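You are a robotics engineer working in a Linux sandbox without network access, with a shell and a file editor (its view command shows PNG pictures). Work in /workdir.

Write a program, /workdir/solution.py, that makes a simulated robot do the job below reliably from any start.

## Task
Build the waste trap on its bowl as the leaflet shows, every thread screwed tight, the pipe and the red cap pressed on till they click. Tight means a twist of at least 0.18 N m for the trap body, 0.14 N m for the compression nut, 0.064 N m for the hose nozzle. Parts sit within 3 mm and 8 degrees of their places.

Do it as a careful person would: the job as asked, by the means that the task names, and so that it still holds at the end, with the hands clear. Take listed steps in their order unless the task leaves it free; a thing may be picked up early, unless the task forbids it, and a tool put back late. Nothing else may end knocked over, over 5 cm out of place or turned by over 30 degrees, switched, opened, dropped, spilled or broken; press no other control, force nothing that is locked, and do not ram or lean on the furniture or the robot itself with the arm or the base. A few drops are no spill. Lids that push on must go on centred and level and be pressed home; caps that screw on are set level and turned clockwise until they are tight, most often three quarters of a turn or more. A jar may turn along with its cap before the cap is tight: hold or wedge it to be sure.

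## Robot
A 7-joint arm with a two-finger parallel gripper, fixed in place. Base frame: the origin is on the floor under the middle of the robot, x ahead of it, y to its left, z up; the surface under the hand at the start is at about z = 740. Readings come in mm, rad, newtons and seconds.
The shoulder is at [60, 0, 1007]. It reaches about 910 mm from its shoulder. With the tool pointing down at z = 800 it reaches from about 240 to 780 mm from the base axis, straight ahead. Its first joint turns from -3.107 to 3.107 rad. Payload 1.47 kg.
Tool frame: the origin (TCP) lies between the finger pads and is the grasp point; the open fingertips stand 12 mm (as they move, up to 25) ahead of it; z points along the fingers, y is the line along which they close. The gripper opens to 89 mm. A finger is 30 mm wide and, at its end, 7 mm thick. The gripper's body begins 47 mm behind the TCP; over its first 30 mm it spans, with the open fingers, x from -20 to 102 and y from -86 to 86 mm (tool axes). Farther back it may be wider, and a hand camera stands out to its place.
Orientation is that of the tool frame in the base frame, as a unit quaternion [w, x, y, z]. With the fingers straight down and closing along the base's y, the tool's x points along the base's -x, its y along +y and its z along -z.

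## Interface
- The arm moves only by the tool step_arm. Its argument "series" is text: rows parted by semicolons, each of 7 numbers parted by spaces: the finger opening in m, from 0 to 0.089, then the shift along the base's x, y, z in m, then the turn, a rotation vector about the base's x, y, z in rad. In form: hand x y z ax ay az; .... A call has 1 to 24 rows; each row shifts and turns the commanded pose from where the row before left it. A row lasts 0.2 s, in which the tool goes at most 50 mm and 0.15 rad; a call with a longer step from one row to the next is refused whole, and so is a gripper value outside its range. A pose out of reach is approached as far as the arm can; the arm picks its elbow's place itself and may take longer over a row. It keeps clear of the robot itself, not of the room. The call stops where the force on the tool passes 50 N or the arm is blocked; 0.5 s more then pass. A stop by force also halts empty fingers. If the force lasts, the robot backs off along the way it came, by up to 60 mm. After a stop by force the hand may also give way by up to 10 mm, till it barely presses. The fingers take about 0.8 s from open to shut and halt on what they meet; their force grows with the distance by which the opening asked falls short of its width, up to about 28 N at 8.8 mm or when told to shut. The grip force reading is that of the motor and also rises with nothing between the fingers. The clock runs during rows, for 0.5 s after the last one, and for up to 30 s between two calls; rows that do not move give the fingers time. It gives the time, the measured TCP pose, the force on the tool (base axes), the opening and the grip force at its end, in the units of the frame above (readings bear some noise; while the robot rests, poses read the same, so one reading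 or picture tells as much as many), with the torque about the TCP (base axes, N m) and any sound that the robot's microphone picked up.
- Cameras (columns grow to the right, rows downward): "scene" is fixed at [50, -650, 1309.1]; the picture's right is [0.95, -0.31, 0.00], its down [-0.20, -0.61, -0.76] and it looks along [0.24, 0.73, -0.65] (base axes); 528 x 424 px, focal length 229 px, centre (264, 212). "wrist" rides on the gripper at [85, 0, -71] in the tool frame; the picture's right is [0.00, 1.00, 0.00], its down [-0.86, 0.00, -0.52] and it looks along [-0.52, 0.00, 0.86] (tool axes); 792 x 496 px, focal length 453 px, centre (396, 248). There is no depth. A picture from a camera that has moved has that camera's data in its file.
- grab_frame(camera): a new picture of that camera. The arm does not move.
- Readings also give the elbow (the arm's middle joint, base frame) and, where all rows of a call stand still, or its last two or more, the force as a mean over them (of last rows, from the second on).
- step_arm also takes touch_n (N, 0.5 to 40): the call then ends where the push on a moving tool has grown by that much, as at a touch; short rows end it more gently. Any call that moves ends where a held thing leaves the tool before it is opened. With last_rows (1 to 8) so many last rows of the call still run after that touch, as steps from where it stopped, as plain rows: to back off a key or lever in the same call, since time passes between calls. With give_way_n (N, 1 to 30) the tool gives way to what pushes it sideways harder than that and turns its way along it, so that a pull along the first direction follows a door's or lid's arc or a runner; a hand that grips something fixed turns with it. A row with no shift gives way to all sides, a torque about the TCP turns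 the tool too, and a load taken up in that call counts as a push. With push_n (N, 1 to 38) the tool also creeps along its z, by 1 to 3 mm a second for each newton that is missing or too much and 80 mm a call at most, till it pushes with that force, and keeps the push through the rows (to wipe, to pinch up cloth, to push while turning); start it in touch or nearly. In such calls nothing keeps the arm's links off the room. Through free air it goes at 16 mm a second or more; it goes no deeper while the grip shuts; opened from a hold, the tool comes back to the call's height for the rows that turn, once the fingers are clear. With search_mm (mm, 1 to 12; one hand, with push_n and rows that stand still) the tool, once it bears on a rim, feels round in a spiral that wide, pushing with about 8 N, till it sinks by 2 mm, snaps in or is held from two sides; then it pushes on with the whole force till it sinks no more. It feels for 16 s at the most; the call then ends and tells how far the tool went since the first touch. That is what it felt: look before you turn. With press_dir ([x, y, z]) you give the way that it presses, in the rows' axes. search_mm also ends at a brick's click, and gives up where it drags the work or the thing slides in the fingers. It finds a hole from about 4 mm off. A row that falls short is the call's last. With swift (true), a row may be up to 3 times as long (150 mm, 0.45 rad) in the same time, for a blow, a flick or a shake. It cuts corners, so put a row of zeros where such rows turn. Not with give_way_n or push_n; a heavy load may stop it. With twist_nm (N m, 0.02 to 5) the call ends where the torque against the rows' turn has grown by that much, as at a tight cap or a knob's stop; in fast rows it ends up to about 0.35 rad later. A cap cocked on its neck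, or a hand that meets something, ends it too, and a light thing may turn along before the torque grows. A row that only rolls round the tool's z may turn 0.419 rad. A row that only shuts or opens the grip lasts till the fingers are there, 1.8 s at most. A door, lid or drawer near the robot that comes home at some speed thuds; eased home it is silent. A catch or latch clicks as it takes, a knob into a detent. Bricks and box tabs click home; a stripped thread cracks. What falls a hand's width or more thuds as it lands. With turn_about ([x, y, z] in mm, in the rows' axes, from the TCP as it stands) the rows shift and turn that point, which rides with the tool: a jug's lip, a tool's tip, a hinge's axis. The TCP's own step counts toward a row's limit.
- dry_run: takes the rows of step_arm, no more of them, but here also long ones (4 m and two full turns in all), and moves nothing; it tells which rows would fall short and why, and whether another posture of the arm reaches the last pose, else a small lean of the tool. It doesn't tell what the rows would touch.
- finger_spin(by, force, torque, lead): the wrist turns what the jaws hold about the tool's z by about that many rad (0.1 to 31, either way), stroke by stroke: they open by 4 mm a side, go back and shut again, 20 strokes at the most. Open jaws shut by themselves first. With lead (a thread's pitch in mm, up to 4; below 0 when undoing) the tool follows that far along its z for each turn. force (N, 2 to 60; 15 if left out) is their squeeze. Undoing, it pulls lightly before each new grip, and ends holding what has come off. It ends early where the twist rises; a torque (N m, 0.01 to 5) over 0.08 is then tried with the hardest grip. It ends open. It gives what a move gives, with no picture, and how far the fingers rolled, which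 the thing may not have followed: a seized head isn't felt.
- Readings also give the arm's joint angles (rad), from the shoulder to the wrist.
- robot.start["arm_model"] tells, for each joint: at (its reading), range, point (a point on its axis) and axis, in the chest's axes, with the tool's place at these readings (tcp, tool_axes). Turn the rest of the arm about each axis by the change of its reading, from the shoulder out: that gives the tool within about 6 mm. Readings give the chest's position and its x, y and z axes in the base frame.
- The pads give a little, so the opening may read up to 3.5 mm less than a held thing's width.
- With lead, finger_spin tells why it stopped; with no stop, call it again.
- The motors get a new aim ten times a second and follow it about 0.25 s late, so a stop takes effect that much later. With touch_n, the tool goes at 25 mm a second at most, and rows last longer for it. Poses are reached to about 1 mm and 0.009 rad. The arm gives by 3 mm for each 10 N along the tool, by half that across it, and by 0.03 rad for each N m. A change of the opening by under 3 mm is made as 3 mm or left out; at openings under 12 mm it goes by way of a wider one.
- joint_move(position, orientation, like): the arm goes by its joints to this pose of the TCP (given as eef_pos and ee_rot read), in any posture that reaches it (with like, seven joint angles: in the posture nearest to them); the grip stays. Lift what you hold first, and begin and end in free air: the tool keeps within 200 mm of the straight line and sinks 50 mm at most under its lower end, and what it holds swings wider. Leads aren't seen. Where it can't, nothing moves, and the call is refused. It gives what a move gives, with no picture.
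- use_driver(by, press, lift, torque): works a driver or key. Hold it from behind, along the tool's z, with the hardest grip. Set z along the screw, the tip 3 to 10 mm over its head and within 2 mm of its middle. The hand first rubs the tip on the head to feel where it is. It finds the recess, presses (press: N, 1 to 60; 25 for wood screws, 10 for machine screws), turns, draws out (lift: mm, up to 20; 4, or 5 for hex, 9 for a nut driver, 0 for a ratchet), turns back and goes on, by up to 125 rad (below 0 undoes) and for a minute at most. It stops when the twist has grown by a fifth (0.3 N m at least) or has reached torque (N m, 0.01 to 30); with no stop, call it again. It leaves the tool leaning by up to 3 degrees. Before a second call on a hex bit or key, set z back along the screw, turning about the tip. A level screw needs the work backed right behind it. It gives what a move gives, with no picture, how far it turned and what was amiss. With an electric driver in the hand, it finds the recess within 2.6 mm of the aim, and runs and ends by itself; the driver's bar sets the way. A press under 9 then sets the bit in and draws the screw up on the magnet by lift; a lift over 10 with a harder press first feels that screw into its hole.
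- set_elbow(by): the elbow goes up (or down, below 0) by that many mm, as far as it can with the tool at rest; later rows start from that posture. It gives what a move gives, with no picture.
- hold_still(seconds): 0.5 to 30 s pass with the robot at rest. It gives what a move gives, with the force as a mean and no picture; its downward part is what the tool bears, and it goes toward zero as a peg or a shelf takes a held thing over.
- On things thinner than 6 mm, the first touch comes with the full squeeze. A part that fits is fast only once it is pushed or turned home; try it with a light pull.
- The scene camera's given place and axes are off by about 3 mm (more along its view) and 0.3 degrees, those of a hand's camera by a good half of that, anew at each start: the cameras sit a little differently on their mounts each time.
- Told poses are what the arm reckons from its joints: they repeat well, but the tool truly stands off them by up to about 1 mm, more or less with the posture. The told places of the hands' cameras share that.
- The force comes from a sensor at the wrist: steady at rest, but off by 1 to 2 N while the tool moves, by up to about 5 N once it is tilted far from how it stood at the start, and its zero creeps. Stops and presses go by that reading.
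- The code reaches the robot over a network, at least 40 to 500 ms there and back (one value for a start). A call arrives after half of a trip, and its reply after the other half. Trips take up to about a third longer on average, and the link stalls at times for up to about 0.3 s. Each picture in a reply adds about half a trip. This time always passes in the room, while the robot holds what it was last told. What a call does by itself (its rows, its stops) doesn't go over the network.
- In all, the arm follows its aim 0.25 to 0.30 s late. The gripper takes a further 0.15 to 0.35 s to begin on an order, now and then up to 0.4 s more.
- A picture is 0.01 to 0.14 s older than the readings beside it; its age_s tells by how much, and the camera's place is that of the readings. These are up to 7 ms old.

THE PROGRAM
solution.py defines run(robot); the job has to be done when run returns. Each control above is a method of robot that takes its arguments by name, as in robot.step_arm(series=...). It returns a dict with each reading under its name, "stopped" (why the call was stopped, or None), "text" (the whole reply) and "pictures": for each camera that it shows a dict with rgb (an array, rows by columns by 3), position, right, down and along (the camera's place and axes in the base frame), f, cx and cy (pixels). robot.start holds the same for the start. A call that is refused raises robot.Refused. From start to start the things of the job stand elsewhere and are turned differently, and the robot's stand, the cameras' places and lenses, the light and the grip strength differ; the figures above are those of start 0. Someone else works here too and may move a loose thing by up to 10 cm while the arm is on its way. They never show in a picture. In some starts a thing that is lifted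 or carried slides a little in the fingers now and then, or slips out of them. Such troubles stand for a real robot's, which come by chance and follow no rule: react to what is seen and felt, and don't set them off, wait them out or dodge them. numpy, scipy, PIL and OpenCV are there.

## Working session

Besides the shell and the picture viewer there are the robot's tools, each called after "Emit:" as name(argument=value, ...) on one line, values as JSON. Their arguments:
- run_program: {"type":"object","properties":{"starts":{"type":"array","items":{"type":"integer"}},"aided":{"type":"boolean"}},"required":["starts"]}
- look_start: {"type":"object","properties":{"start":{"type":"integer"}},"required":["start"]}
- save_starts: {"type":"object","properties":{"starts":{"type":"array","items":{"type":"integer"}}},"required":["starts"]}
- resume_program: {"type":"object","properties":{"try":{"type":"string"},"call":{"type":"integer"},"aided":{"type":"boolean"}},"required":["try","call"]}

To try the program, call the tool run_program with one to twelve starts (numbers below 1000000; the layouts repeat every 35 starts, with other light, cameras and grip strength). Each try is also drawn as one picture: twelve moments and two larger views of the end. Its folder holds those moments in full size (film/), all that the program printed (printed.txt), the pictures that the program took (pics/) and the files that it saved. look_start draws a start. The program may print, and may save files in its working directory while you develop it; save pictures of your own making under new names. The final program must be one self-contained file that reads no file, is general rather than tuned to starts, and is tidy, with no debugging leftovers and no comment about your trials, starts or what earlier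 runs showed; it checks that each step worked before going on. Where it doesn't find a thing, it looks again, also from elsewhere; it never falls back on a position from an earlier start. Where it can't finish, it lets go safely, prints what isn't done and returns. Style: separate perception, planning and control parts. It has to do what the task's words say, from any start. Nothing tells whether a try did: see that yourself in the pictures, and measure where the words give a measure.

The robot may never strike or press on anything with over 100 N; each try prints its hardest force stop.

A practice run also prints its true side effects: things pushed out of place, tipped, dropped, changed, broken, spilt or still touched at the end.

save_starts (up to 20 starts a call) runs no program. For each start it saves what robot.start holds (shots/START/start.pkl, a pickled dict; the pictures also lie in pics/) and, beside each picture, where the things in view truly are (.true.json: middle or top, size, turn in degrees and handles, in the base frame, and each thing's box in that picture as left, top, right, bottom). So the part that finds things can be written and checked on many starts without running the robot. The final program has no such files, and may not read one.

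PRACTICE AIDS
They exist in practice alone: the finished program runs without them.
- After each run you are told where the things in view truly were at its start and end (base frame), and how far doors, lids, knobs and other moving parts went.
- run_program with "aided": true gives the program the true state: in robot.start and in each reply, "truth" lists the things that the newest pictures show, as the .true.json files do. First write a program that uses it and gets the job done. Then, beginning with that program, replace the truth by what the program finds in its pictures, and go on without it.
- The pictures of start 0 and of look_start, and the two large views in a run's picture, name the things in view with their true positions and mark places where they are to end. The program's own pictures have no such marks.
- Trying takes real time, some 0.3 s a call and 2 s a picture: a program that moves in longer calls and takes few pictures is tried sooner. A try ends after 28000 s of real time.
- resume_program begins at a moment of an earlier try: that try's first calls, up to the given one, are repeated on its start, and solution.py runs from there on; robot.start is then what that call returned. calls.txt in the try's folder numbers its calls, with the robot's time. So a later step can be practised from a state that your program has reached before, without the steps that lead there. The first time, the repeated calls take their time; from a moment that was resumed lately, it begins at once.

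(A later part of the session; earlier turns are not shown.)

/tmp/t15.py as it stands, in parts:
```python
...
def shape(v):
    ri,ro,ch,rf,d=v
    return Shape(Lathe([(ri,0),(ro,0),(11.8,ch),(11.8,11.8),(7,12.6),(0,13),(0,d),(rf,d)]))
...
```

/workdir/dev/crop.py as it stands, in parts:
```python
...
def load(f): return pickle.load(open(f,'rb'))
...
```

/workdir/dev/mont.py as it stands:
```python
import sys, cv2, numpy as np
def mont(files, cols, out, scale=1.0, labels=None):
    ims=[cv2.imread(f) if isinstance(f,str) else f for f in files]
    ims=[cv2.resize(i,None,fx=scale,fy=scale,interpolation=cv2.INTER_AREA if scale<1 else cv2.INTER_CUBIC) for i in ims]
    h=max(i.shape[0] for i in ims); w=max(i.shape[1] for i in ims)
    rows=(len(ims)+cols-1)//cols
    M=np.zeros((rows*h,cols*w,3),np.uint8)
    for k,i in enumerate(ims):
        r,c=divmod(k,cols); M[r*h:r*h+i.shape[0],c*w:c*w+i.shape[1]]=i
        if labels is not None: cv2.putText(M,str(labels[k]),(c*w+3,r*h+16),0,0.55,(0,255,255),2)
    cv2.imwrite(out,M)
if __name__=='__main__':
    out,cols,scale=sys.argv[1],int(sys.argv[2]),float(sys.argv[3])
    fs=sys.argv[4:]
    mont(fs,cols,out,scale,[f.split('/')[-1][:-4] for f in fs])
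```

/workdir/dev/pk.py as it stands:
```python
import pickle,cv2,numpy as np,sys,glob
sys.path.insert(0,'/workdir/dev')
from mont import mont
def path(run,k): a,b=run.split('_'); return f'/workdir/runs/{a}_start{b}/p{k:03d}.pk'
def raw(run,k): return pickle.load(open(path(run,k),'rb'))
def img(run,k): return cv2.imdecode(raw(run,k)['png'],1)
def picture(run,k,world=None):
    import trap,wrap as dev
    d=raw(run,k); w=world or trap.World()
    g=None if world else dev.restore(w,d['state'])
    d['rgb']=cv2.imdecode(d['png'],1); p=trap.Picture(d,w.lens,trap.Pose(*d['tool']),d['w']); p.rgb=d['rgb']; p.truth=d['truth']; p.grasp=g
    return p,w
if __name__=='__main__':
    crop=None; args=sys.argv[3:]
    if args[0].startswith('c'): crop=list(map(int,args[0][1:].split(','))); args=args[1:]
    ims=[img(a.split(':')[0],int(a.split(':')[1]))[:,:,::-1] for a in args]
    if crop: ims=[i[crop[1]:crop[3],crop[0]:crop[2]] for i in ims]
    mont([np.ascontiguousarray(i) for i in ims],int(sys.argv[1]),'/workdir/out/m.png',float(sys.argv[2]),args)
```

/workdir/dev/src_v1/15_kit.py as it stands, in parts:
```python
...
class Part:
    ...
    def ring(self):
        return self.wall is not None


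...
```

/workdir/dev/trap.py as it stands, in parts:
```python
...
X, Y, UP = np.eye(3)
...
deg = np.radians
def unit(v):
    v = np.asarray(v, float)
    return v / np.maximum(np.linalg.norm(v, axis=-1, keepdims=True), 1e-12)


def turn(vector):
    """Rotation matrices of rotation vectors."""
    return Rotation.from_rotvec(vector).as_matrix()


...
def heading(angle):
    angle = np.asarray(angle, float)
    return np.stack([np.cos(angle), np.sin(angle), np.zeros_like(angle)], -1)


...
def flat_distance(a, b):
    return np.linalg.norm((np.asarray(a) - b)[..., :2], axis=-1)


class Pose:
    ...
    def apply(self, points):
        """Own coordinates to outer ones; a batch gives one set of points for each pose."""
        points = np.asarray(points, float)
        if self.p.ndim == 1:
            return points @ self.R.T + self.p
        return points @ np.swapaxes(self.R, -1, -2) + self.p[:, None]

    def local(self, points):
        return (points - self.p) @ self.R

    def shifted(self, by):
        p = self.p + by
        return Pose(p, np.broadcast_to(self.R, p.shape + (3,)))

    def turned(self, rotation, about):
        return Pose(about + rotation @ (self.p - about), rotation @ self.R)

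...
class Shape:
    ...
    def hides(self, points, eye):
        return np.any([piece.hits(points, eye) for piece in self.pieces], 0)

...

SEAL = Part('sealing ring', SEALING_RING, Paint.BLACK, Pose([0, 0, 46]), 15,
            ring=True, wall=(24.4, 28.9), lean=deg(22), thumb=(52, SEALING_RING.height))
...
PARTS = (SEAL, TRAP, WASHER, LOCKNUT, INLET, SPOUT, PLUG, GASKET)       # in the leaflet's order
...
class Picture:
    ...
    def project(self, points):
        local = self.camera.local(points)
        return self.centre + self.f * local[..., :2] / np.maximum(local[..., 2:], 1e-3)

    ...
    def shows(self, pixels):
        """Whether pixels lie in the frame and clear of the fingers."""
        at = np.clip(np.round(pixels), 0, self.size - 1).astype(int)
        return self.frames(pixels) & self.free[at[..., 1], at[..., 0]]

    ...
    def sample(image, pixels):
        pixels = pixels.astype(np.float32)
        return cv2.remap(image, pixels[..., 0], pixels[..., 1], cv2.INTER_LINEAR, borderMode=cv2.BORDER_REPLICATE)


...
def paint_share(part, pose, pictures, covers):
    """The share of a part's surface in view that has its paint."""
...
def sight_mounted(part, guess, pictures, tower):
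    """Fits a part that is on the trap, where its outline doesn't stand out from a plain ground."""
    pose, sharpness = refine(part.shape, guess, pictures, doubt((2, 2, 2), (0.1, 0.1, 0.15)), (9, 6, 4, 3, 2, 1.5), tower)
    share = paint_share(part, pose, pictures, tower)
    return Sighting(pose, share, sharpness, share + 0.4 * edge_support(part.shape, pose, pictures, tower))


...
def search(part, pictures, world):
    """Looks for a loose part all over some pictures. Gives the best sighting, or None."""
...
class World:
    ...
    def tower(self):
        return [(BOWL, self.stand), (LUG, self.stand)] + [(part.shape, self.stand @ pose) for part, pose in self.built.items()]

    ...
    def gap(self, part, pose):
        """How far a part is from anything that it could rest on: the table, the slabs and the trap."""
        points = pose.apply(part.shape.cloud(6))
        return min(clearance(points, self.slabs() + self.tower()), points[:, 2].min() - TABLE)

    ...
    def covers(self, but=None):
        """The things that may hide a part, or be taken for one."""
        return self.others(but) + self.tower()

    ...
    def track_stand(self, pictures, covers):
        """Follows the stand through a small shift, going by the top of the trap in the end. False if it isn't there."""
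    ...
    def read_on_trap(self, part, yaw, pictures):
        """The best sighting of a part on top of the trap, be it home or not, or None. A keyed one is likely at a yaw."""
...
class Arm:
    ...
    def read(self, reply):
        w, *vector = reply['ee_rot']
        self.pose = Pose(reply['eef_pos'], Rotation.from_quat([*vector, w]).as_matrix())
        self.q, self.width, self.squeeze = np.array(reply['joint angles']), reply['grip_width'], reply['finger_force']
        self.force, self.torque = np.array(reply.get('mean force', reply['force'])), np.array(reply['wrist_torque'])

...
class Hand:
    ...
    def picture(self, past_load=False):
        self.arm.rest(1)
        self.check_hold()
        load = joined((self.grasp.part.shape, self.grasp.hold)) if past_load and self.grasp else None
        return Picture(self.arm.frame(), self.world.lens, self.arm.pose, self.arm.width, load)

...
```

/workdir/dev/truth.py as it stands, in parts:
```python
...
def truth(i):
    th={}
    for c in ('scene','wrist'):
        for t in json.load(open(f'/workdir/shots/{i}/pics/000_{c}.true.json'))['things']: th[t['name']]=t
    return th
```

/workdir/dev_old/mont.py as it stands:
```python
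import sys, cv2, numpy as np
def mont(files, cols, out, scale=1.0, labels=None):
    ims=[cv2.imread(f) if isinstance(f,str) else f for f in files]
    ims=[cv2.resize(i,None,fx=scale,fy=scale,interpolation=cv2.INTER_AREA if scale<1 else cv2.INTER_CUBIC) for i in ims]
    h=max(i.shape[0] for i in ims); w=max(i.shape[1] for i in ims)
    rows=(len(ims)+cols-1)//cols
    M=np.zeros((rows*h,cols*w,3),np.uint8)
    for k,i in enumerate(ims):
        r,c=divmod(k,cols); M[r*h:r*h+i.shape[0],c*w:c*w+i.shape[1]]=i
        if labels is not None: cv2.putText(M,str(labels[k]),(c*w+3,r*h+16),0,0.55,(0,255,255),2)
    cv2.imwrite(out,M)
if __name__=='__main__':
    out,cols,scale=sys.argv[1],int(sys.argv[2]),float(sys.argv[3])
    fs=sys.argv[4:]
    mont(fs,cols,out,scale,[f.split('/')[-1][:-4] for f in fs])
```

```bash
cd /workdir; cat > /tmp/h2.py <<'E'
# search for rings near the tower: print all candidates with both measures
import sys,pickle,time; sys.path.insert(0,'/workdir/dev')
import wrap as dev, trap, cv2
from pk import picture
from trap import *
out=[o for o in pickle.load(open('/tmp/h1.pk','rb')) if o[8]<60 and o[0][:3]>='044']
by={p.name:p for p in PARTS}
half=int(sys.argv[1])
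for o in out[half::2]:
    run,name,a,b,_,_,c,t,dist=o; part=by[name]
    try: p,w=picture(run,a)
    except Exception as e: print(run,a,'ERR',e); continue
    w.perched.pop(part,None); w.loose.pop(part,None); P=[p,picture(run,b,w)[0]]
    allf=[]; ap=trap.appraise
    def spy(*x,**k):
        s=ap(*x,**k); allf.append(s); return s
    trap.appraise=spy; t0=time.time(); s=search(part,P,w); trap.appraise=ap
    err=lambda s: np.linalg.norm(s.pose.apply(part.shape.middle)-c)+0.3*abs(min(np.degrees(s.pose.tilt),180-np.degrees(s.pose.tilt))-min(t,180-t))
    near=min(allf,key=err,default=None); wrong=[f for f in allf if err(f)>8 and -8<w.gap(part,f.pose)<25]
    bw=max(wrong,key=lambda f:f.merit,default=None)
    F=lambda s: f'e{err(s):.1f} o{s.outline:.2f} s{s.sharpness:.2f} m{s.merit:.2f} p{paint_share(part,s.pose,P,w.tower()):.2f}' if s else 'None'
    print(run,name[:4],a,f't{t} d{dist:.0f}','RES',f'e{err(s):.1f}' if s else None,'| nearest',F(near),'| best wrong',F(bw),f'{time.time()-t0:.0f}s',flush=True)
E
(python3 /tmp/h2.py 0 > /tmp/h2_0.txt 2>&1 & python3 /tmp/h2.py 1 > /tmp/h2_1.txt 2>&1; wait); sort /tmp/h2_?.txt
```

```text
044_19 seal 18 t46 d30 RES e2.5 | nearest e2.5 o0.62 s0.46 m0.91 p0.51 | best wrong e25.5 o0.43 s0.30 m0.28 p0.42 2s
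044_19 seal 20 t46 d30 RES e1.6 | nearest e1.6 o0.57 s0.55 m1.07 p0.53 | best wrong e32.6 o0.28 s0.37 m0.24 p0.28 1s
044_19 seal 46 t46 d30 RES e2.2 | nearest e2.2 o0.60 s0.48 m0.94 p0.52 | best wrong e30.2 o0.33 s0.29 m0.16 p0.37 1s
044_19 seal 48 t46 d30 RES e2.0 | nearest e2.0 o0.58 s0.57 m1.09 p0.51 | best wrong e21.7 o0.33 s0.39 m0.30 p0.47 2s
053_1 seal 19 t59 d40 RES e0.7 | nearest e0.7 o0.63 s0.43 m0.87 p0.48 | best wrong e15.1 o0.60 s0.31 m0.50 p0.47 1s
053_1 seal 21 t59 d40 RES e2.6 | nearest e2.6 o0.60 s0.50 m0.96 p0.40 | best wrong None 1s
053_1 seal 47 t59 d40 RES e0.4 | nearest e0.4 o0.61 s0.44 m0.87 p0.46 | best wrong e16.1 o0.57 s0.31 m0.48 p0.46 1s
053_1 seal 49 t59 d40 RES e1.3 | nearest e1.3 o0.63 s0.50 m0.98 p0.43 | best wrong None 1s
053_1 seal 75 t59 d40 RES e0.5 | nearest e0.5 o0.64 s0.44 m0.90 p0.47 | best wrong e16.0 o0.59 s0.32 m0.51 p0.46 1s
053_1 seal 77 t59 d40 RES e2.2 | nearest e2.2 o0.63 s0.49 m0.97 p0.42 | best wrong None 1s
053_10 seal 18 t51 d15 RES None | nearest e1.1 o0.43 s0.47 m0.72 p0.61 | best wrong e189.9 o0.35 s0.34 m0.42 p0.47 2s
053_10 seal 20 t51 d15 RES e1.3 | nearest e1.3 o0.55 s0.50 m0.88 p0.64 | best wrong e10.2 o0.35 s0.35 m0.33 p0.58 2s
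053_10 seal 27 t70 d30 RES e1.5 | nearest e1.5 o0.61 s0.47 m0.76 p0.52 | best wrong None 1s
053_26 seal 22 t56 d41 RES e0.6 | nearest e0.6 o0.64 s0.44 m0.90 p0.52 | best wrong e189.9 o0.45 s0.28 m0.42 p0.37 1s
053_30 seal 19 t25 d56 RES e1.7 | nearest e1.7 o0.74 s0.50 m1.10 p0.53 | best wrong e13.5 o0.31 s0.36 m0.47 p0.40 1s
053_4 seal 17 t51 d44 RES e0.5 | nearest e0.5 o0.58 s0.46 m0.89 p0.41 | best wrong e19.1 o0.33 s0.30 m0.22 p0.33 1s
053_4 seal 19 t51 d44 RES e1.0 | nearest e1.0 o0.56 s0.57 m1.02 p0.43 | best wrong e12.7 o0.27 s0.44 m0.38 p0.37 1s
053_4 seal 43 t51 d44 RES e0.3 | nearest e0.3 o0.57 s0.49 m0.91 p0.44 | best wrong e18.7 o0.33 s0.30 m0.22 p0.35 1s
053_4 seal 45 t51 d44 RES e0.7 | nearest e0.6 o0.58 s0.57 m1.03 p0.44 | best wrong e18.4 o0.42 s0.36 m0.41 p0.35 1s
053_4 seal 69 t51 d44 RES e0.6 | nearest e0.6 o0.58 s0.49 m0.91 p0.43 | best wrong e13.7 o0.31 s0.29 m0.18 p0.35 1s
053_4 seal 71 t51 d44 RES e1.1 | nearest e1.1 o0.58 s0.57 m1.04 p0.47 | best wrong e14.9 o0.38 s0.35 m0.35 p0.34 1s
053_7 seal 17 t39 d49 RES e1.8 | nearest e1.8 o0.69 s0.50 m1.04 p0.51 | best wrong e29.8 o0.30 s0.29 m0.28 p0.38 1s
054_76 seal 19 t70 d30 RES e1.0 | nearest e1.0 o0.54 s0.46 m0.78 p0.49 | best wrong e20.8 o0.35 s0.30 m0.24 p0.35 1s
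054_76 seal 22 t70 d30 RES e0.9 | nearest e0.9 o0.51 s0.43 m0.71 p0.53 | best wrong e17.6 o0.32 s0.30 m0.20 p0.36 1s
054_76 seal 24 t70 d30 RES e1.4 | nearest e1.4 o0.58 s0.52 m0.95 p0.52 | best wrong e17.0 o0.28 s0.38 m0.27 p0.34 1s
054_76 seal 26 t70 d30 RES e0.4 | nearest e0.4 o0.62 s0.47 m0.92 p0.56 | best wrong e18.5 o0.36 s0.36 m0.31 p0.39 1s
056_109 seal 22 t64 d37 RES e0.8 | nearest e0.8 o0.72 s0.45 m0.99 p0.63 | best wrong e9.6 o0.40 s0.37 m0.40 p0.47 1s
056_112 seal 19 t51 d16 RES e1.9 | nearest e1.9 o0.58 s0.47 m0.88 p0.60 | best wrong e32.4 o0.33 s0.36 m0.25 p0.42 1s
056_112 seal 25 t52 d15 RES None | nearest e3.3 o0.41 s0.48 m0.59 p0.45 | best wrong e127.1 o0.28 s0.34 m0.35 p0.38 2s
056_112 seal 27 t52 d15 RES None | nearest e25.5 o0.12 s0.36 m0.03 p0.40 | best wrong e308.8 o0.32 s0.25 m0.34 p0.44 1s
056_112 seal 29 t52 d15 RES None | nearest e5.7 o0.30 s0.47 m0.49 p0.43 | best wrong e14.8 o0.31 s0.34 m0.30 p0.40 1s
056_112 seal 31 t52 d15 RES None | nearest e3.3 o0.40 s0.58 m0.74 p0.49 | best wrong e10.7 o0.24 s0.45 m0.28 p0.50 1s
056_112 seal 57 t52 d15 RES None | nearest e1.7 o0.42 s0.54 m0.73 p0.44 | best wrong e16.5 o0.18 s0.31 m0.05 p0.34 1s
056_112 seal 59 t52 d15 RES e2.1 | nearest e2.1 o0.54 s0.63 m0.91 p0.42 | best wrong e17.3 o0.19 s0.39 m0.09 p0.42 1s
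056_112 seal 61 t52 d15 RES None | nearest e2.5 o0.31 s0.49 m0.67 p0.35 | best wrong e23.7 o0.07 s0.28 m-0.10 p0.30 1s
056_112 seal 63 t52 d15 RES None | nearest e4.3 o0.46 s0.56 m0.80 p0.52 | best wrong e8.1 o0.38 s0.50 m0.57 p0.44 1s
056_112 seal 89 t52 d15 RES None | nearest e4.1 o0.39 s0.44 m0.57 p0.53 | best wrong e8.1 o0.25 s0.37 m0.24 p0.53 1s
056_112 seal 91 t52 d15 RES None | nearest e10.5 o0.17 s0.48 m0.26 p0.33 | best wrong e316.6 o0.35 s0.55 m0.69 p0.16 1s
056_115 seal 24 t25 d56 RES e0.9 | nearest e0.9 o0.61 s0.53 m1.02 p0.40 | best wrong e14.9 o0.29 s0.30 m0.28 p0.38 1s
056_127 flat 163 t50 d45 RES e1.6 | nearest e1.6 o0.81 s0.52 m1.06 p0.69 | best wrong e8.9 o0.30 s0.29 m0.22 p0.58 1s
056_127 seal 19 t67 d33 RES e1.3 | nearest e1.3 o0.63 s0.41 m0.84 p0.56 | best wrong e205.6 o0.53 s0.26 m0.44 p0.61 1s
056_128 seal 19 t58 d41 RES e1.2 | nearest e1.2 o0.71 s0.48 m0.95 p0.51 | best wrong None 1s
056_131 flat 143 t23 d58 RES e0.6 | nearest e0.6 o0.83 s0.58 m1.14 p0.60 | best wrong e11.3 o0.56 s0.38 m0.53 p0.46 1s
056_135 seal 17 t21 d55 RES e0.9 | nearest e0.9 o0.72 s0.51 m1.08 p0.51 | best wrong e16.9 o0.43 s0.37 m0.55 p0.38 1s
```

```bash
cd /workdir; cat > /tmp/h3.py <<'E'
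import sys,pickle,time; sys.path.insert(0,'/workdir/dev')
import wrap as dev, trap, cv2
from pk import picture
from trap import *
def dark_line(part, pose, pictures, covers, gap=1.5, need=0.1):
    votes=[]; radius=np.mean(part.wall); ring=heading(deg(np.arange(0,360,5)))
    for picture in pictures:
        points=pose.apply(radius*ring+part.shape.middle); eye=picture.camera.p
        across=unit(np.cross(np.cross(pose.axis,ring@pose.R.T),points-eye))
        seen=np.ones(len(points),bool)
        for other,at in covers: seen&=~other.hides(at.local(points+3*unit(eye-points)),at.local(eye))
        pixels=picture.project(points[:,None]+(part.wall[1]-radius+gap)*np.array([0,-1,1])[:,None]*across[:,None])
        seen&=picture.shows(pixels).all(1)
        light=picture.sample(picture.tones.max(-1),pixels)[seen]
        votes.extend(light[:,1:].min(1)-light[:,0]>need)
    return np.sum(votes)/(len(votes)+10)
if __name__=='__main__':
  out=[o for o in pickle.load(open('/tmp/h1.pk','rb')) if o[8]<60 and o[0][:3]>='044' and o[1][0]=='s']
  half=int(sys.argv[1]); part=SEAL
  for o in out[half::2]:
    run,name,a,b,_,_,c,t,dist=o
    p,w=picture(run,a)
    w.perched.pop(part,None); w.loose.pop(part,None); P=[p,picture(run,b,w)[0]]
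    allf=[]; ap=trap.appraise
    def spy(*x,**k):
        s=ap(*x,**k); allf.append(s); return s
    trap.appraise=spy; t0=time.time(); s=search(part,P,w); trap.appraise=ap
    err=lambda s: np.linalg.norm(s.pose.apply(part.shape.middle)-c)+0.3*abs(min(np.degrees(s.pose.tilt),180-np.degrees(s.pose.tilt))-min(t,180-t))
    near=min(allf,key=err,default=None); wrong=[f for f in allf if err(f)>8 and -8<w.gap(part,f.pose)<25]
    D=lambda s,**k: dark_line(part,s.pose,P,w.covers(part),**k)
    bw=max(wrong,key=D,default=None)
    F=lambda s: f'e{err(s):.1f} o{s.outline:.2f} s{s.sharpness:.2f} m{s.merit:.2f} D{D(s):.2f} {D(s,gap=2.5):.2f} {D(s,gap=2,need=0.2):.2f} {D(s,gap=2,need=0.05):.2f}' if s else 'None'
    print(run,a,f't{t} d{dist:.0f}','RES',f'e{err(s):.1f}' if s else None,'| nearest',F(near),'| best wrong',F(bw),flush=True)
E
(python3 /tmp/h3.py 0 > /tmp/h2_0.txt 2>&1 & python3 /tmp/h3.py 1 > /tmp/h2_1.txt 2>&1; wait); sort /tmp/h2_?.txt; sed -n 1,60p dev/src/10_shapes.py; grep -n "SEALING_RING =" -A3 dev/src/10_shapes.py
```

```text
044_19 18 t46 d30 RES e2.5 | nearest e2.5 o0.62 s0.46 m0.91 D0.75 0.77 0.71 0.78 | best wrong e32.0 o0.25 s0.32 m0.10 D0.42 0.46 0.39 0.44
044_19 20 t46 d30 RES e1.6 | nearest e1.6 o0.57 s0.55 m1.07 D0.77 0.78 0.68 0.80 | best wrong e32.6 o0.28 s0.37 m0.24 D0.40 0.39 0.37 0.44
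044_19 46 t46 d30 RES e2.2 | nearest e2.2 o0.60 s0.48 m0.94 D0.75 0.76 0.70 0.79 | best wrong e185.6 o0.15 s0.28 m-0.05 D0.30 0.43 0.18 0.47
044_19 48 t46 d30 RES e2.0 | nearest e2.0 o0.58 s0.57 m1.09 D0.73 0.76 0.68 0.78 | best wrong e21.7 o0.33 s0.39 m0.30 D0.32 0.38 0.28 0.40
053_1 19 t59 d40 RES e0.7 | nearest e0.7 o0.63 s0.43 m0.87 D0.53 0.50 0.44 0.56 | best wrong e15.1 o0.60 s0.31 m0.50 D0.47 0.44 0.36 0.48
053_1 21 t59 d40 RES e2.6 | nearest e2.6 o0.60 s0.50 m0.96 D0.44 0.42 0.34 0.49 | best wrong None
053_1 47 t59 d40 RES e0.4 | nearest e0.4 o0.61 s0.44 m0.87 D0.54 0.52 0.41 0.56 | best wrong e16.1 o0.57 s0.31 m0.48 D0.49 0.41 0.34 0.49
053_1 49 t59 d40 RES e1.3 | nearest e1.3 o0.63 s0.50 m0.98 D0.42 0.40 0.33 0.47 | best wrong None
053_1 75 t59 d40 RES e0.5 | nearest e0.5 o0.64 s0.44 m0.90 D0.54 0.51 0.43 0.56 | best wrong e16.0 o0.59 s0.32 m0.51 D0.51 0.44 0.37 0.52
053_1 77 t59 d40 RES e2.2 | nearest e2.2 o0.63 s0.49 m0.97 D0.41 0.43 0.30 0.52 | best wrong None
053_10 18 t51 d15 RES None | nearest e1.1 o0.43 s0.47 m0.72 D0.80 0.81 0.77 0.83 | best wrong e205.3 o0.37 s0.27 m0.31 D0.82 0.84 0.60 0.86
053_10 20 t51 d15 RES e1.3 | nearest e1.3 o0.55 s0.50 m0.88 D0.83 0.83 0.82 0.84 | best wrong e33.5 o0.19 s0.48 m0.17 D0.68 0.68 0.68 0.68
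053_10 27 t70 d30 RES e1.5 | nearest e1.5 o0.61 s0.47 m0.76 D0.73 0.76 0.72 0.75 | best wrong None
053_26 22 t56 d41 RES e0.6 | nearest e0.6 o0.64 s0.44 m0.90 D0.81 0.82 0.71 0.84 | best wrong e9.5 o0.32 s0.33 m0.25 D0.36 0.44 0.33 0.46
053_30 19 t25 d56 RES e1.7 | nearest e1.7 o0.74 s0.50 m1.10 D0.73 0.75 0.60 0.77 | best wrong e24.1 o0.17 s0.30 m0.11 D0.33 0.36 0.28 0.37
053_4 17 t51 d44 RES e0.5 | nearest e0.5 o0.58 s0.46 m0.89 D0.42 0.48 0.32 0.48 | best wrong e19.1 o0.33 s0.30 m0.22 D0.34 0.38 0.31 0.43
053_4 19 t51 d44 RES e1.0 | nearest e1.0 o0.56 s0.57 m1.02 D0.47 0.44 0.36 0.49 | best wrong e215.4 o0.17 s0.25 m0.15 D0.41 0.41 0.34 0.43
053_4 43 t51 d44 RES e0.3 | nearest e0.3 o0.57 s0.49 m0.91 D0.44 0.51 0.36 0.52 | best wrong e18.7 o0.33 s0.30 m0.22 D0.38 0.40 0.34 0.42
053_4 45 t51 d44 RES e0.7 | nearest e0.6 o0.58 s0.57 m1.03 D0.45 0.45 0.36 0.48 | best wrong e18.4 o0.42 s0.36 m0.41 D0.34 0.34 0.30 0.35
053_4 69 t51 d44 RES e0.6 | nearest e0.6 o0.58 s0.49 m0.91 D0.43 0.47 0.32 0.50 | best wrong e13.7 o0.31 s0.29 m0.18 D0.42 0.44 0.40 0.51
053_4 71 t51 d44 RES e1.1 | nearest e1.1 o0.58 s0.57 m1.04 D0.46 0.44 0.38 0.46 | best wrong e14.9 o0.38 s0.35 m0.35 D0.33 0.35 0.29 0.40
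053_7 17 t39 d49 RES e1.8 | nearest e1.8 o0.69 s0.50 m1.04 D0.73 0.75 0.59 0.78 | best wrong e174.0 o0.32 s0.26 m0.16 D0.41 0.45 0.25 0.47
054_76 19 t70 d30 RES e1.0 | nearest e1.0 o0.54 s0.46 m0.78 D0.59 0.62 0.55 0.63 | best wrong e20.8 o0.35 s0.30 m0.24 D0.28 0.37 0.23 0.36
054_76 22 t70 d30 RES e0.9 | nearest e0.9 o0.51 s0.43 m0.71 D0.52 0.53 0.45 0.57 | best wrong e17.6 o0.32 s0.30 m0.20 D0.34 0.44 0.34 0.42
054_76 24 t70 d30 RES e1.4 | nearest e1.4 o0.58 s0.52 m0.95 D0.59 0.59 0.50 0.67 | best wrong e17.0 o0.28 s0.38 m0.27 D0.28 0.30 0.21 0.40
054_76 26 t70 d30 RES e0.4 | nearest e0.4 o0.62 s0.47 m0.92 D0.68 0.71 0.62 0.73 | best wrong e18.5 o0.36 s0.36 m0.31 D0.43 0.53 0.38 0.47
056_109 22 t64 d37 RES e0.8 | nearest e0.8 o0.72 s0.45 m0.99 D0.62 0.62 0.55 0.66 | best wrong e9.6 o0.40 s0.37 m0.40 D0.37 0.37 0.30 0.41
056_112 19 t51 d16 RES e1.9 | nearest e1.9 o0.58 s0.47 m0.88 D0.85 0.87 0.82 0.86 | best wrong e32.4 o0.33 s0.36 m0.25 D0.60 0.61 0.49 0.66
056_112 25 t52 d15 RES None | nearest e3.3 o0.41 s0.48 m0.59 D0.69 0.70 0.67 0.71 | best wrong e127.1 o0.28 s0.34 m0.35 D0.52 0.65 0.29 0.66
056_112 27 t52 d15 RES None | nearest e25.5 o0.12 s0.36 m0.03 D0.36 0.36 0.28 0.36 | best wrong e25.5 o0.12 s0.36 m0.03 D0.36 0.36 0.28 0.36
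056_112 29 t52 d15 RES None | nearest e5.7 o0.30 s0.47 m0.49 D0.56 0.62 0.47 0.64 | best wrong e14.8 o0.31 s0.34 m0.30 D0.34 0.37 0.29 0.46
056_112 31 t52 d15 RES None | nearest e3.3 o0.40 s0.58 m0.74 D0.71 0.72 0.58 0.72 | best wrong e10.7 o0.24 s0.45 m0.28 D0.26 0.28 0.23 0.32
056_112 57 t52 d15 RES None | nearest e1.7 o0.42 s0.54 m0.73 D0.59 0.62 0.56 0.65 | best wrong e22.6 o0.25 s0.21 m0.02 D0.25 0.28 0.20 0.31
056_112 59 t52 d15 RES e2.1 | nearest e2.1 o0.54 s0.63 m0.91 D0.69 0.70 0.64 0.70 | best wrong e17.3 o0.19 s0.39 m0.09 D0.42 0.40 0.35 0.44
056_112 61 t52 d15 RES None | nearest e2.5 o0.31 s0.49 m0.67 D0.44 0.46 0.41 0.47 | best wrong e23.7 o0.07 s0.28 m-0.10 D0.41 0.41 0.38 0.44
056_112 63 t52 d15 RES None | nearest e4.3 o0.46 s0.56 m0.80 D0.69 0.69 0.67 0.72 | best wrong e8.1 o0.38 s0.50 m0.57 D0.61 0.61 0.52 0.67
056_112 89 t52 d15 RES None | nearest e4.1 o0.39 s0.44 m0.57 D0.67 0.69 0.62 0.71 | best wrong e22.3 o0.32 s0.35 m0.18 D0.45 0.42 0.37 0.51
056_112 91 t52 d15 RES None | nearest e10.5 o0.17 s0.48 m0.26 D0.41 0.40 0.40 0.49 | best wrong e316.6 o0.35 s0.55 m0.69 D0.88 0.88 0.84 0.88
056_115 24 t25 d56 RES e0.9 | nearest e0.9 o0.61 s0.53 m1.02 D0.79 0.83 0.72 0.85 | best wrong e14.9 o0.29 s0.30 m0.28 D0.44 0.53 0.37 0.57
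056_127 19 t67 d33 RES e1.3 | nearest e1.3 o0.63 s0.41 m0.84 D0.62 0.67 0.58 0.66 | best wrong e205.6 o0.53 s0.26 m0.44 D0.49 0.60 0.41 0.58
056_128 19 t58 d41 RES e1.2 | nearest e1.2 o0.71 s0.48 m0.95 D0.60 0.67 0.53 0.67 | best wrong None
056_135 17 t21 d55 RES e0.9 | nearest e0.9 o0.72 s0.51 m1.08 D0.42 0.53 0.26 0.62 | best wrong e37.4 o0.24 s0.28 m0.11 D0.37 0.40 0.31 0.43


# ======================================================================================
# Shapes: what the things on the table look like
# ======================================================================================

def box_distance(*overhangs):
    """Signed distance from a box, given how far the points stand out along each of its axes."""
    return np.sqrt(sum(np.maximum(d, 0) ** 2 for d in overhangs)) + np.minimum(np.max(overhangs, 0), 0)


class Lathe:
    """A body of revolution about its frame's z.

    The profile is a closed list of (radius, height) that runs outward along the bottom,
    up the outside and back down the bore.
    """

    def __init__(self, profile, frame=None):
        self.frame = frame or Pose()
        self.a = np.array(profile, float)
        self.b = np.roll(self.a, -1, 0)
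        along = unit(self.b - self.a)
        self.normal = np.column_stack([along[:, 1], -along[:, 0]])
        outer = self.normal[:, 0] > 0.3
        self.drums = np.column_stack([np.maximum(self.a, self.b)[:, 0], self.a[:, 1], self.b[:, 1]])[outer]

    def cloud(self, spacing):
        """Points all over the surface."""
        rings = []
        for a, b in zip(self.a, self.b):
            for r, z in np.linspace(a, b, int(np.linalg.norm(b - a) / spacing) + 1, endpoint=False):
                rings.append(r * heading(np.linspace(0, 2 * np.pi, int(2 * np.pi * r / spacing) + 1, endpoint=False)) + z * UP)
        return self.frame.apply(np.concatenate(rings))

    def distance(self, points):
        """Signed distance from the body with its bore filled in."""
        local = self.frame.local(points)
        r, z = np.hypot(local[..., 0], local[..., 1]), local[..., 2]
        return np.min([box_distance(r - radius, np.maximum(low - z, z - high)) for radius, low, high in self.drums], 0)

    def edges(self, eye, spacing):
        """Rims and flanks that face the eye: points, tangents and outward normals."""
        eye = self.frame.local(eye)
        found = []
        for (r, z), after, before in zip(self.a, self.normal, np.roll(self.normal, 1, 0)):
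            if r < 0.5:
                continue
            out = heading(np.linspace(0, 2 * np.pi, max(12, int(2 * np.pi * r / spacing)), endpoint=False))
            points = r * out + z * UP
            n1, n2 = before[0] * out + before[1] * UP, after[0] * out + after[1] * UP
            seen1, seen2 = (np.sum(n * (eye - points), 1) > 0 for n in (n1, n2))
            convex = before[0] * after[1] - before[1] * after[0] > 0
            keep = ((seen1 ^ seen2) & convex) | (seen1 & seen2 & (before @ after < 0.8))
            found.append((points[keep], np.cross(UP, out)[keep], unit(n1 + n2)[keep]))
        for a, b, (nr, nz) in zip(self.a, self.b, self.normal):
            count = int(np.linalg.norm(b - a) / spacing)
            cosine = (a[0] - nz * (eye[2] - a[1]) / max(nr, 1e-6)) / max(np.hypot(*eye[:2]), 1e-6)
            if nr < 0.3 or count == 0 or abs(cosine) >= 1:
                continue
201:SEALING_RING = Shape(Lathe([(25.3, 0), (28, 0), (28.9, 0.9), (28.9, 3.1), (28, 4), (25.3, 4), (24.4, 3.1), (24.4, 0.9)]))
202-BODY = Shape(Lathe([(24.7, 0), (29.9, 0), (29.9, 14), (26.9, 14), (26.9, 52.5), (24.8, 54), (24.8, 70), (23.2, 70),
203-                    (23.2, 66.2), (20.1, 66.2), (20.1, 14), (24.7, 14)]),
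204-             Lathe([(15, 24), (18.9, 24), (18.9, 41.8), (21.9, 41.8), (21.9, 56), (16.7, 56), (16.7, 45), (15, 45)],
```

```bash
cd /workdir; cat > /tmp/h4.py <<'E'
import sys,re,glob,os,pickle,time; sys.path.insert(0,'/workdir/dev')
import wrap as dev, trap, cv2
from pk import picture
from trap import *
cases=[]
for log in sorted(glob.glob('/workdir/runs/05[3-6]_start*/log.txt')):
    run=os.path.basename(os.path.dirname(log)).replace('_start','_'); L=open(log).read().split('\n')
    files=sorted(glob.glob(os.path.dirname(log)+'/p*.pk')); ns=None
    for i,l in enumerate(L):
        m=re.search(r'inspect\(sealing ring\) #(\d+)',l)
        if m:
            if ns is None: ns=[(pickle.load(open(f,'rb'))['n'],int(f[-6:-3])) for f in files[:100]]
            ks=[k for n,k in ns if n>int(m.group(1))][:2]
            if len(ks)==2: cases.append((run,*ks))
half=int(sys.argv[1]); part=SEAL
for run,a,b in cases[half::2]:
    p,w=picture(run,a); P=[p,picture(run,b,w)[0]]
    if SEAL not in w.perched: continue
    w.track_stand(P,[(part.shape,w.stand@w.perched[part])]); w.perched.pop(SEAL)
    tr=P[1].truth['sealing ring']; c=np.array(tr['centre'])
    seat,tower=w.seat(part),w.tower(); t0=time.time()
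    base=w.read_on_trap(part,0,P)
    found=[]
    for out in heading(deg(np.arange(0,360,15))):
        g=seat.turned(turn(deg(52)*np.cross(UP,out)),seat.apply(part.shape.middle)).shifted(15*out+3*UP)
        found.append(sight_mounted(part,g,P,tower))
    s=max(found,key=lambda s:s.merit); E=lambda s: np.linalg.norm(s.pose.apply(part.shape.middle)-c)
    print(run,a,f"true t{tr['tilt']} d{flat_distance(c,w.stand.p):.0f} z{c[2]}",'| base',base and f'e{E(base):.1f} m{base.merit:.2f}','| hook',f'e{E(s):.1f} t{np.degrees(s.pose.tilt):.0f} o{s.outline:.2f} s{s.sharpness:.2f} m{s.merit:.2f} {time.time()-t0:.1f}s',flush=True)
E
(python3 /tmp/h4.py 0 > /tmp/h2_0.txt 2>&1 & python3 /tmp/h4.py 1 > /tmp/h2_1.txt 2>&1; wait); sort /tmp/h2_?.txt
```

```text
053_1 17 true t59 d41 z777.0 | base None | hook e47.0 t53 o0.15 s0.14 m-0.01 1.7s
053_1 45 true t59 d41 z777.0 | base None | hook e37.3 t50 o0.15 s0.15 m-0.03 1.6s
053_1 73 true t59 d41 z777.0 | base None | hook e47.1 t54 o0.15 s0.15 m0.00 1.7s
053_10 16 true t51 d16 z791.0 | base None | hook e1.4 t51 o0.63 s0.49 m0.91 1.7s
053_10 25 true t70 d30 z779.0 | base None | hook e31.7 t54 o0.19 s0.18 m0.05 1.6s
053_10 33 true t0 d1 z788.0 | base e1.0 m0.86 | hook e13.4 t54 o0.16 s0.22 m0.05 1.7s
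053_26 20 true t56 d42 z776.0 | base None | hook e45.6 t51 o0.19 s0.21 m0.05 1.6s
053_26 29 true t0 d1 z788.0 | base e0.6 m0.81 | hook e15.7 t52 o0.17 s0.18 m0.03 1.6s
053_30 17 true t25 d57 z760.0 | base None | hook e55.2 t54 o0.21 s0.19 m0.05 1.5s
053_30 25 true t0 d0 z788.0 | base e0.8 m0.85 | hook e14.8 t55 o0.15 s0.18 m0.03 1.6s
053_7 23 true t0 d1 z788.0 | base e1.0 m0.82 | hook e14.0 t56 o0.14 s0.17 m0.01 1.5s
054_70 19 true t0 d0 z788.0 | base e0.5 m0.95 | hook e14.1 t53 o0.25 s0.24 m0.15 1.6s
054_72 18 true t0 d1 z788.0 | base e0.6 m0.92 | hook e12.7 t52 o0.18 s0.25 m0.10 1.5s
054_73 22 true t0 d0 z788.0 | base e1.1 m0.90 | hook e14.3 t55 o0.14 s0.19 m0.03 1.6s
054_75 18 true t0 d1 z788.0 | base e0.7 m0.76 | hook e14.2 t53 o0.11 s0.21 m-0.00 1.5s
054_76 17 true t70 d30 z779.0 | base None | hook e29.0 t51 o0.17 s0.17 m0.02 1.6s
054_76 37 true t0 d2 z788.0 | base e1.2 m0.68 | hook e13.6 t55 o0.16 s0.20 m0.02 1.5s
054_78 18 true t0 d0 z788.0 | base e0.6 m0.74 | hook e13.4 t53 o0.14 s0.17 m-0.03 1.6s
054_79 18 true t19 d3 z797.0 | base e10.2 m0.46 | hook e17.3 t54 o0.29 s0.18 m0.17 1.5s
054_81 18 true t0 d1 z788.0 | base e0.9 m0.77 | hook e13.5 t52 o0.14 s0.18 m-0.03 1.6s
055_101 18 true t0 d1 z788.0 | base e1.3 m0.78 | hook e12.9 t55 o0.12 s0.21 m-0.00 1.5s
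055_102 20 true t14 d1 z796.0 | base e8.1 m0.79 | hook e15.1 t54 o0.31 s0.19 m0.17 1.6s
055_82 18 true t0 d1 z788.0 | base e0.7 m0.94 | hook e13.5 t54 o0.12 s0.22 m0.03 1.5s
055_83 21 true t0 d0 z788.0 | base e0.9 m0.74 | hook e15.2 t55 o0.13 s0.15 m-0.02 1.6s
055_84 17 true t0 d0 z788.0 | base e1.4 m0.86 | hook e13.9 t55 o0.16 s0.21 m0.03 1.5s
055_84 20 true t0 d0 z788.0 | base e0.8 m0.90 | hook e13.7 t55 o0.17 s0.22 m0.05 1.6s
055_85 17 true t0 d1 z788.0 | base e0.8 m0.88 | hook e14.8 t55 o0.18 s0.22 m0.06 1.5s
055_85 20 true t0 d1 z788.0 | base e0.4 m0.87 | hook e14.6 t55 o0.19 s0.22 m0.06 1.5s
055_86 18 true t0 d2 z788.0 | base e1.3 m0.74 | hook e13.5 t56 o0.15 s0.13 m-0.02 1.5s
055_87 18 true t0 d2 z788.0 | base e0.9 m0.69 | hook e13.4 t53 o0.12 s0.17 m-0.04 1.5s
055_91 18 true t0 d1 z788.0 | base e0.7 m0.98 | hook e13.8 t54 o0.16 s0.23 m0.07 1.5s
055_97 18 true t0 d1 z788.0 | base e0.4 m0.64 | hook e15.1 t56 o0.14 s0.16 m-0.00 1.5s
055_98 19 true t0 d1 z788.0 | base e0.4 m0.93 | hook e13.4 t56 o0.15 s0.22 m0.04 1.5s
055_99 17 true t12 d1 z796.0 | base e2.5 m0.66 | hook e15.2 t54 o0.26 s0.21 m0.14 1.5s
055_99 21 true t0 d0 z788.0 | base e0.9 m0.86 | hook e14.1 t54 o0.12 s0.19 m-0.01 1.5s
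056_106 31 true t0 d2 z788.0 | base e1.0 m0.89 | hook e14.7 t55 o0.13 s0.20 m0.02 1.4s
056_109 20 true t64 d38 z778.0 | base None | hook e30.0 t53 o0.21 s0.21 m0.11 1.4s
056_109 36 true t0 d1 z788.0 | base e0.2 m0.71 | hook e15.2 t57 o0.14 s0.17 m0.01 1.4s
056_112 17 true t51 d16 z791.0 | base None | hook e1.1 t52 o0.66 s0.48 m0.95 1.5s
056_112 23 true t52 d15 z791.0 | base None | hook e2.3 t53 o0.43 s0.49 m0.71 1.5s
056_112 55 true t52 d15 z791.0 | base None | hook e1.5 t50 o0.35 s0.53 m0.73 1.5s
056_112 87 true t52 d15 z791.0 | base None | hook e1.8 t51 o0.42 s0.47 m0.73 1.5s
056_115 30 true t0 d2 z788.0 | base e1.1 m0.70 | hook e16.4 t55 o0.16 s0.17 m-0.01 1.5s
056_127 17 true t67 d34 z778.0 | base None | hook e36.0 t54 o0.13 s0.17 m-0.01 1.5s
056_127 25 true t0 d0 z788.0 | base e1.1 m0.70 | hook e14.9 t55 o0.15 s0.16 m0.02 1.6s
056_128 17 true t58 d42 z777.0 | base None | hook e37.2 t52 o0.17 s0.18 m0.03 1.5s
056_128 25 true t0 d2 z788.0 | base e0.8 m0.83 | hook e14.3 t54 o0.15 s0.18 m0.01 1.6s
056_131 23 true t0 d1 z788.0 | base e0.7 m0.70 | hook e14.5 t54 o0.16 s0.17 m0.02 1.5s
056_135 23 true t0 d1 z788.0 | base e1.4 m0.89 | hook e13.4 t56 o0.14 s0.22 m0.02 1.5s
```

```bash
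cd /workdir; grep -n "^==" runs/054_start79/log.txt | sed -n '12,40p' | cut -c1-220; echo; grep -n "^==" runs/055_start102/log.txt | sed -n '12,45p' | cut -c1-220
```

```text
35:==     search(compression washer [pic1 pic2 pic3 pic4 ..]) -> S(<[ 73.8 555.  766.5] t0.0 y-4.3> o0.93 s0.56 m1.57) mid[ 73.8 555.  770. ] true@0:[73.0, 555.0, 769.0] t0 y-54.0 z[766.0, 773.0]
44:==   search(sealing ring [pic12 pic13]) -> S(<[132.3 474.6 765.9] t0.0 y2.1> o0.86 s0.57 m1.55) mid[132.4 474.6 767.9] true@0:[132.0, 474.0, 768.0] t0 y-54.0 z[766.0, 770.0]
45:== find_loose -> <[132.3 474.6 765.9] t0.0 y2.1> 
46:== transfer() -> T(G(w10/15 <[ 0.  21.2 34.8] t158.0 y58.1>) rest None) 
47:== pick(G(w10/15 <[ 0.  21.2 34.8] t158.0 y58.1>)) #44 t=89
53:==   recheck(sealing ring pic14) -> <[132.1 475.  766.4] t0.0 y2.1> mid[132.3 475.  768.4] true@0:[132.0, 474.0, 768.0] t0 y-54.0 z[766.0, 770.0]
57:==   close_on() -> None 
60:==   read_hold() -> <[ 2.4 21.6 32.2] t157.6 y57.9> true@0:[133.0, 475.0, 792.0] t2 y-52.0 z[789.0, 795.0]
61:== set_on() #56 t=110
62:==   hover() #56 t=110
64:==     carry() -> True 
66:==     read_hold() -> <[ 1.4 21.6 33.1] t157.4 y57.8> true@0:[280.0, 330.0, 823.0] t1 y-90.0 z[821.0, 826.0]
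67:==     track_stand() -> True <[280.3 332.2 739. ] t0.0 y144.5>true@0:[280.0, 333.0, 770.0] t0 y144.0 z[740.0, 801.0]
68:==   hover -> <[280.3 332.2 785. ] t0.0 y-35.5> 
71:==   touch_down() -> -0.874 
78:== press_home(sealing ring) #67 t=136
82:==     track_stand() -> True <[280.6 332.9 740.3] t0.0 y144.3>true@0:[280.0, 333.0, 770.0] t0 y144.0 z[740.0, 801.0]
87:==     touch_down() -> 10 
101:==     press() -> 14 
104:==   thumb(sealing ring 12 [ 0.4 -0.9  0. ]) -> [14 -0.473] 
105:== inspect(sealing ring) #90 t=162
111:==   track_stand() -> True <[280.5 332.6 739.6] t0.0 y144.4>true@0:[280.0, 332.0, 770.0] t0 y144.0 z[740.0, 801.0]
112:==   read_on_trap() -> S(<[280.6 332.9 785.3] t0.2 y144.4> o0.34 s0.38 m0.45) mid[280.5 333.  787.3] true@0:[282.0, 330.0, 797.0] t19 y-90.0 z[782.0, 811.0]
113:== inspect -> <[280.6 332.9 785.3] t0.2 y144.4> 
114:== ======== trap body call 97 cpu 61
115:== find_loose(trap body) #97 t=170
122:==   search(trap body [pic20 pic21]) -> S(<[170.6 581.6 752.6] t0.0 y-42.3> o0.97 s0.59 m1.63) mid[180.3 572.8 787.6] true@0:[180.0, 573.0, 787.0] t0 y-132.0 z[752.0, 822.0] cpu5
123:== find_loose -> <[170.6 581.6 752.6] t0.0 y-42.3> 
124:== transfer() -> T(G(w50/64 <[ 0.   0.  78.9] t180.0 y121.5>) rest None) 

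35:==     search(compression washer [pic1 pic2 pic3 pic4 ..]) -> S(<[ 97.6 524.9 766.6] t0.0 y-7.2> o0.88 s0.50 m1.44) mid[ 97.6 524.9 770.1] true@0:[98.0, 523.0, 769.0] t0 y-26.0 z[766.0, 773.0]
44:==   search(sealing ring [pic12 pic13]) -> S(<[188.1 479.4 764.7] t0.0 y-4.3> o0.80 s0.49 m1.35) mid[188.3 479.4 766.7] true@0:[188.0, 478.0, 768.0] t0 y-26.0 z[766.0, 770.0]
45:== find_loose -> <[188.1 479.4 764.7] t0.0 y-4.3> 
46:== transfer() -> T(G(w10/15 <[-0.  21.2 34.8] t158.0 y58.1>) rest None) 
47:== pick(G(w10/15 <[-0.  21.2 34.8] t158.0 y58.1>)) #44 t=92
53:==   recheck(sealing ring pic14) -> <[187.8 480.6 765.3] t0.0 y-4.3> mid[188.  480.6 767.3] true@0:[188.0, 478.0, 768.0] t0 y-26.0 z[766.0, 770.0]
57:==   close_on() -> None 
60:==   read_hold() -> <[-0.  21.3 35.4] t163.5 y59.2> true@0:[187.0, 481.0, 797.0] t12 y-22.0 z[787.0, 807.0]
61:== set_on() #56 t=115
62:==   hover() #56 t=115
64:==     carry() -> True 
66:==     read_hold() -> <[-3.2 21.5 30.6] t155.0 y66.3> true@0:[380.0, 396.0, 832.0] t10 y-38.0 z[825.0, 839.0]
67:==     track_stand() -> True <[381.2 396.8 740.8] t0.0 y-64.3>true@0:[380.0, 395.0, 770.0] t0 y-64.0 z[740.0, 801.0]
69:==     carry() -> True 
71:==     read_hold() -> <[ 0.1 22.  27.6] t162.4 y65.4> true@0:[382.0, 396.0, 829.0] t11 y-77.0 z[820.0, 838.0]
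72:==     track_stand() -> True <[381.7 395.6 740.5] t0.0 y-64.3>true@0:[380.0, 395.0, 770.0] t0 y-64.0 z[740.0, 801.0]
75:==     carry() -> True 
77:==     read_hold() -> <[ 1.4 21.9 26.8] t163.2 y65.3> true@0:[383.0, 395.0, 824.0] t3 y14.0 z[821.0, 828.0]
78:==     track_stand() -> True <[379.2 395.6 740.8] t0.0 y-64.3>true@0:[380.0, 395.0, 770.0] t0 y-64.0 z[740.0, 801.0]
79:==   hover -> <[379.2 395.6 786.8] t0.0 y25.7> 
83:==   touch_down() -> 1.97 
90:== press_home(sealing ring) #75 t=160
94:==     track_stand() -> True <[379.6 396.1 741.4] t0.0 y-64.4>true@0:[380.0, 395.0, 770.0] t0 y-64.0 z[740.0, 801.0]
97:==     touch_down() -> -1.3 
100:==   thumb(sealing ring 12 [ 1. -0.  0.]) -> [0 -1.3] 
101:== inspect(sealing ring) #83 t=173
107:==   track_stand() -> True <[381.4 396.  740. ] t0.0 y-64.4>true@0:[380.0, 395.0, 770.0] t0 y-64.0 z[740.0, 801.0]
108:==   read_on_trap() -> S(<[382.1 395.7 785.6] t3.9 y-64.3> o0.63 s0.42 m0.79) mid[382.1 395.5 787.6] true@0:[381.0, 395.0, 796.0] t14 y13.0 z[785.0, 806.0]
109:== inspect -> <[382.1 395.7 785.6] t3.9 y-64.3> 
110:== ======== trap body call 90 cpu 69
111:== find_loose(trap body) #90 t=182
118:==   search(trap body [pic22 pic23]) -> S(<[358.1 575.8 770.8] t96.6 y105.4> o0.92 s0.32 m0.97) mid[388.2 597.4 765.9] true@0:[388.0, 597.0, 767.0] t95 y-108.0 z[729.0, 804.0] cpu7
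119:== find_loose -> <[358.1 575.8 770.8] t96.6 y105.4> 
120:== transfer() -> T(G(w60/74 <[-7.5 -0.   9.8] t40.0 y-104.8>) rest <[215.6 579.6 790.6] t90.0 y-90.0>) 
```

```bash
cd /workdir; cat > /tmp/h5.py <<'E'
import sys,glob,pickle,os,numpy as np
name=sys.argv[1]
for run in sys.argv[2:]:
    last=None; o=[]
    for f in sorted(glob.glob(f'/workdir/runs/{run.replace("_","_start")}/p*.pk')):
        d=pickle.load(open(f,'rb')); t=d['truth'].get(name); k=int(f[-6:-3])
        if t:
            key=(t['centre'],t['tilt'])
            if key!=last: o.append(f"{k}(@{d['fresh'][name]}):{t['centre']}t{t['tilt']}")
            last=key; fr=d['fresh'][name]
    print(run,' '.join(o),'last fresh',fr)
E
python3 /tmp/h5.py "sealing ring" 054_79 055_102; python3 dev/pk.py 4 0.6 054_79:18 054_79:19 055_102:20 055_102:21 055_102:19 054_79:17 055_102:18 054_79:16; cat runs/054_start79/printed.txt; ls runs/054_start79 | grep -v pk
```

```text
054_79 1(@1):[132.0, 474.0, 768.0]t0 15(@15):[133.0, 475.0, 792.0]t2 16(@16):[280.0, 330.0, 823.0]t1 17(@17):[280.0, 332.0, 795.0]t15 18(@18):[282.0, 330.0, 797.0]t19 25(@25):[281.0, 331.0, 796.0]t18 26(@26):[280.0, 333.0, 788.0]t0 27(@27):[279.0, 333.0, 788.0]t0 47(@47):[279.0, 332.0, 788.0]t0 last fresh 83
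055_102 1(@1):[188.0, 478.0, 768.0]t0 15(@15):[187.0, 481.0, 797.0]t12 16(@16):[380.0, 396.0, 832.0]t10 17(@17):[382.0, 396.0, 829.0]t11 18(@18):[383.0, 395.0, 824.0]t3 19(@19):[381.0, 395.0, 796.0]t14 37(@37):[380.0, 395.0, 788.0]t0 52(@52):[381.0, 395.0, 788.0]t0 78(@78):[379.0, 396.0, 788.0]t0 last fresh 126
The trap is built.
calls.txt
film.png
log.txt
printed.txt
solution.py
```

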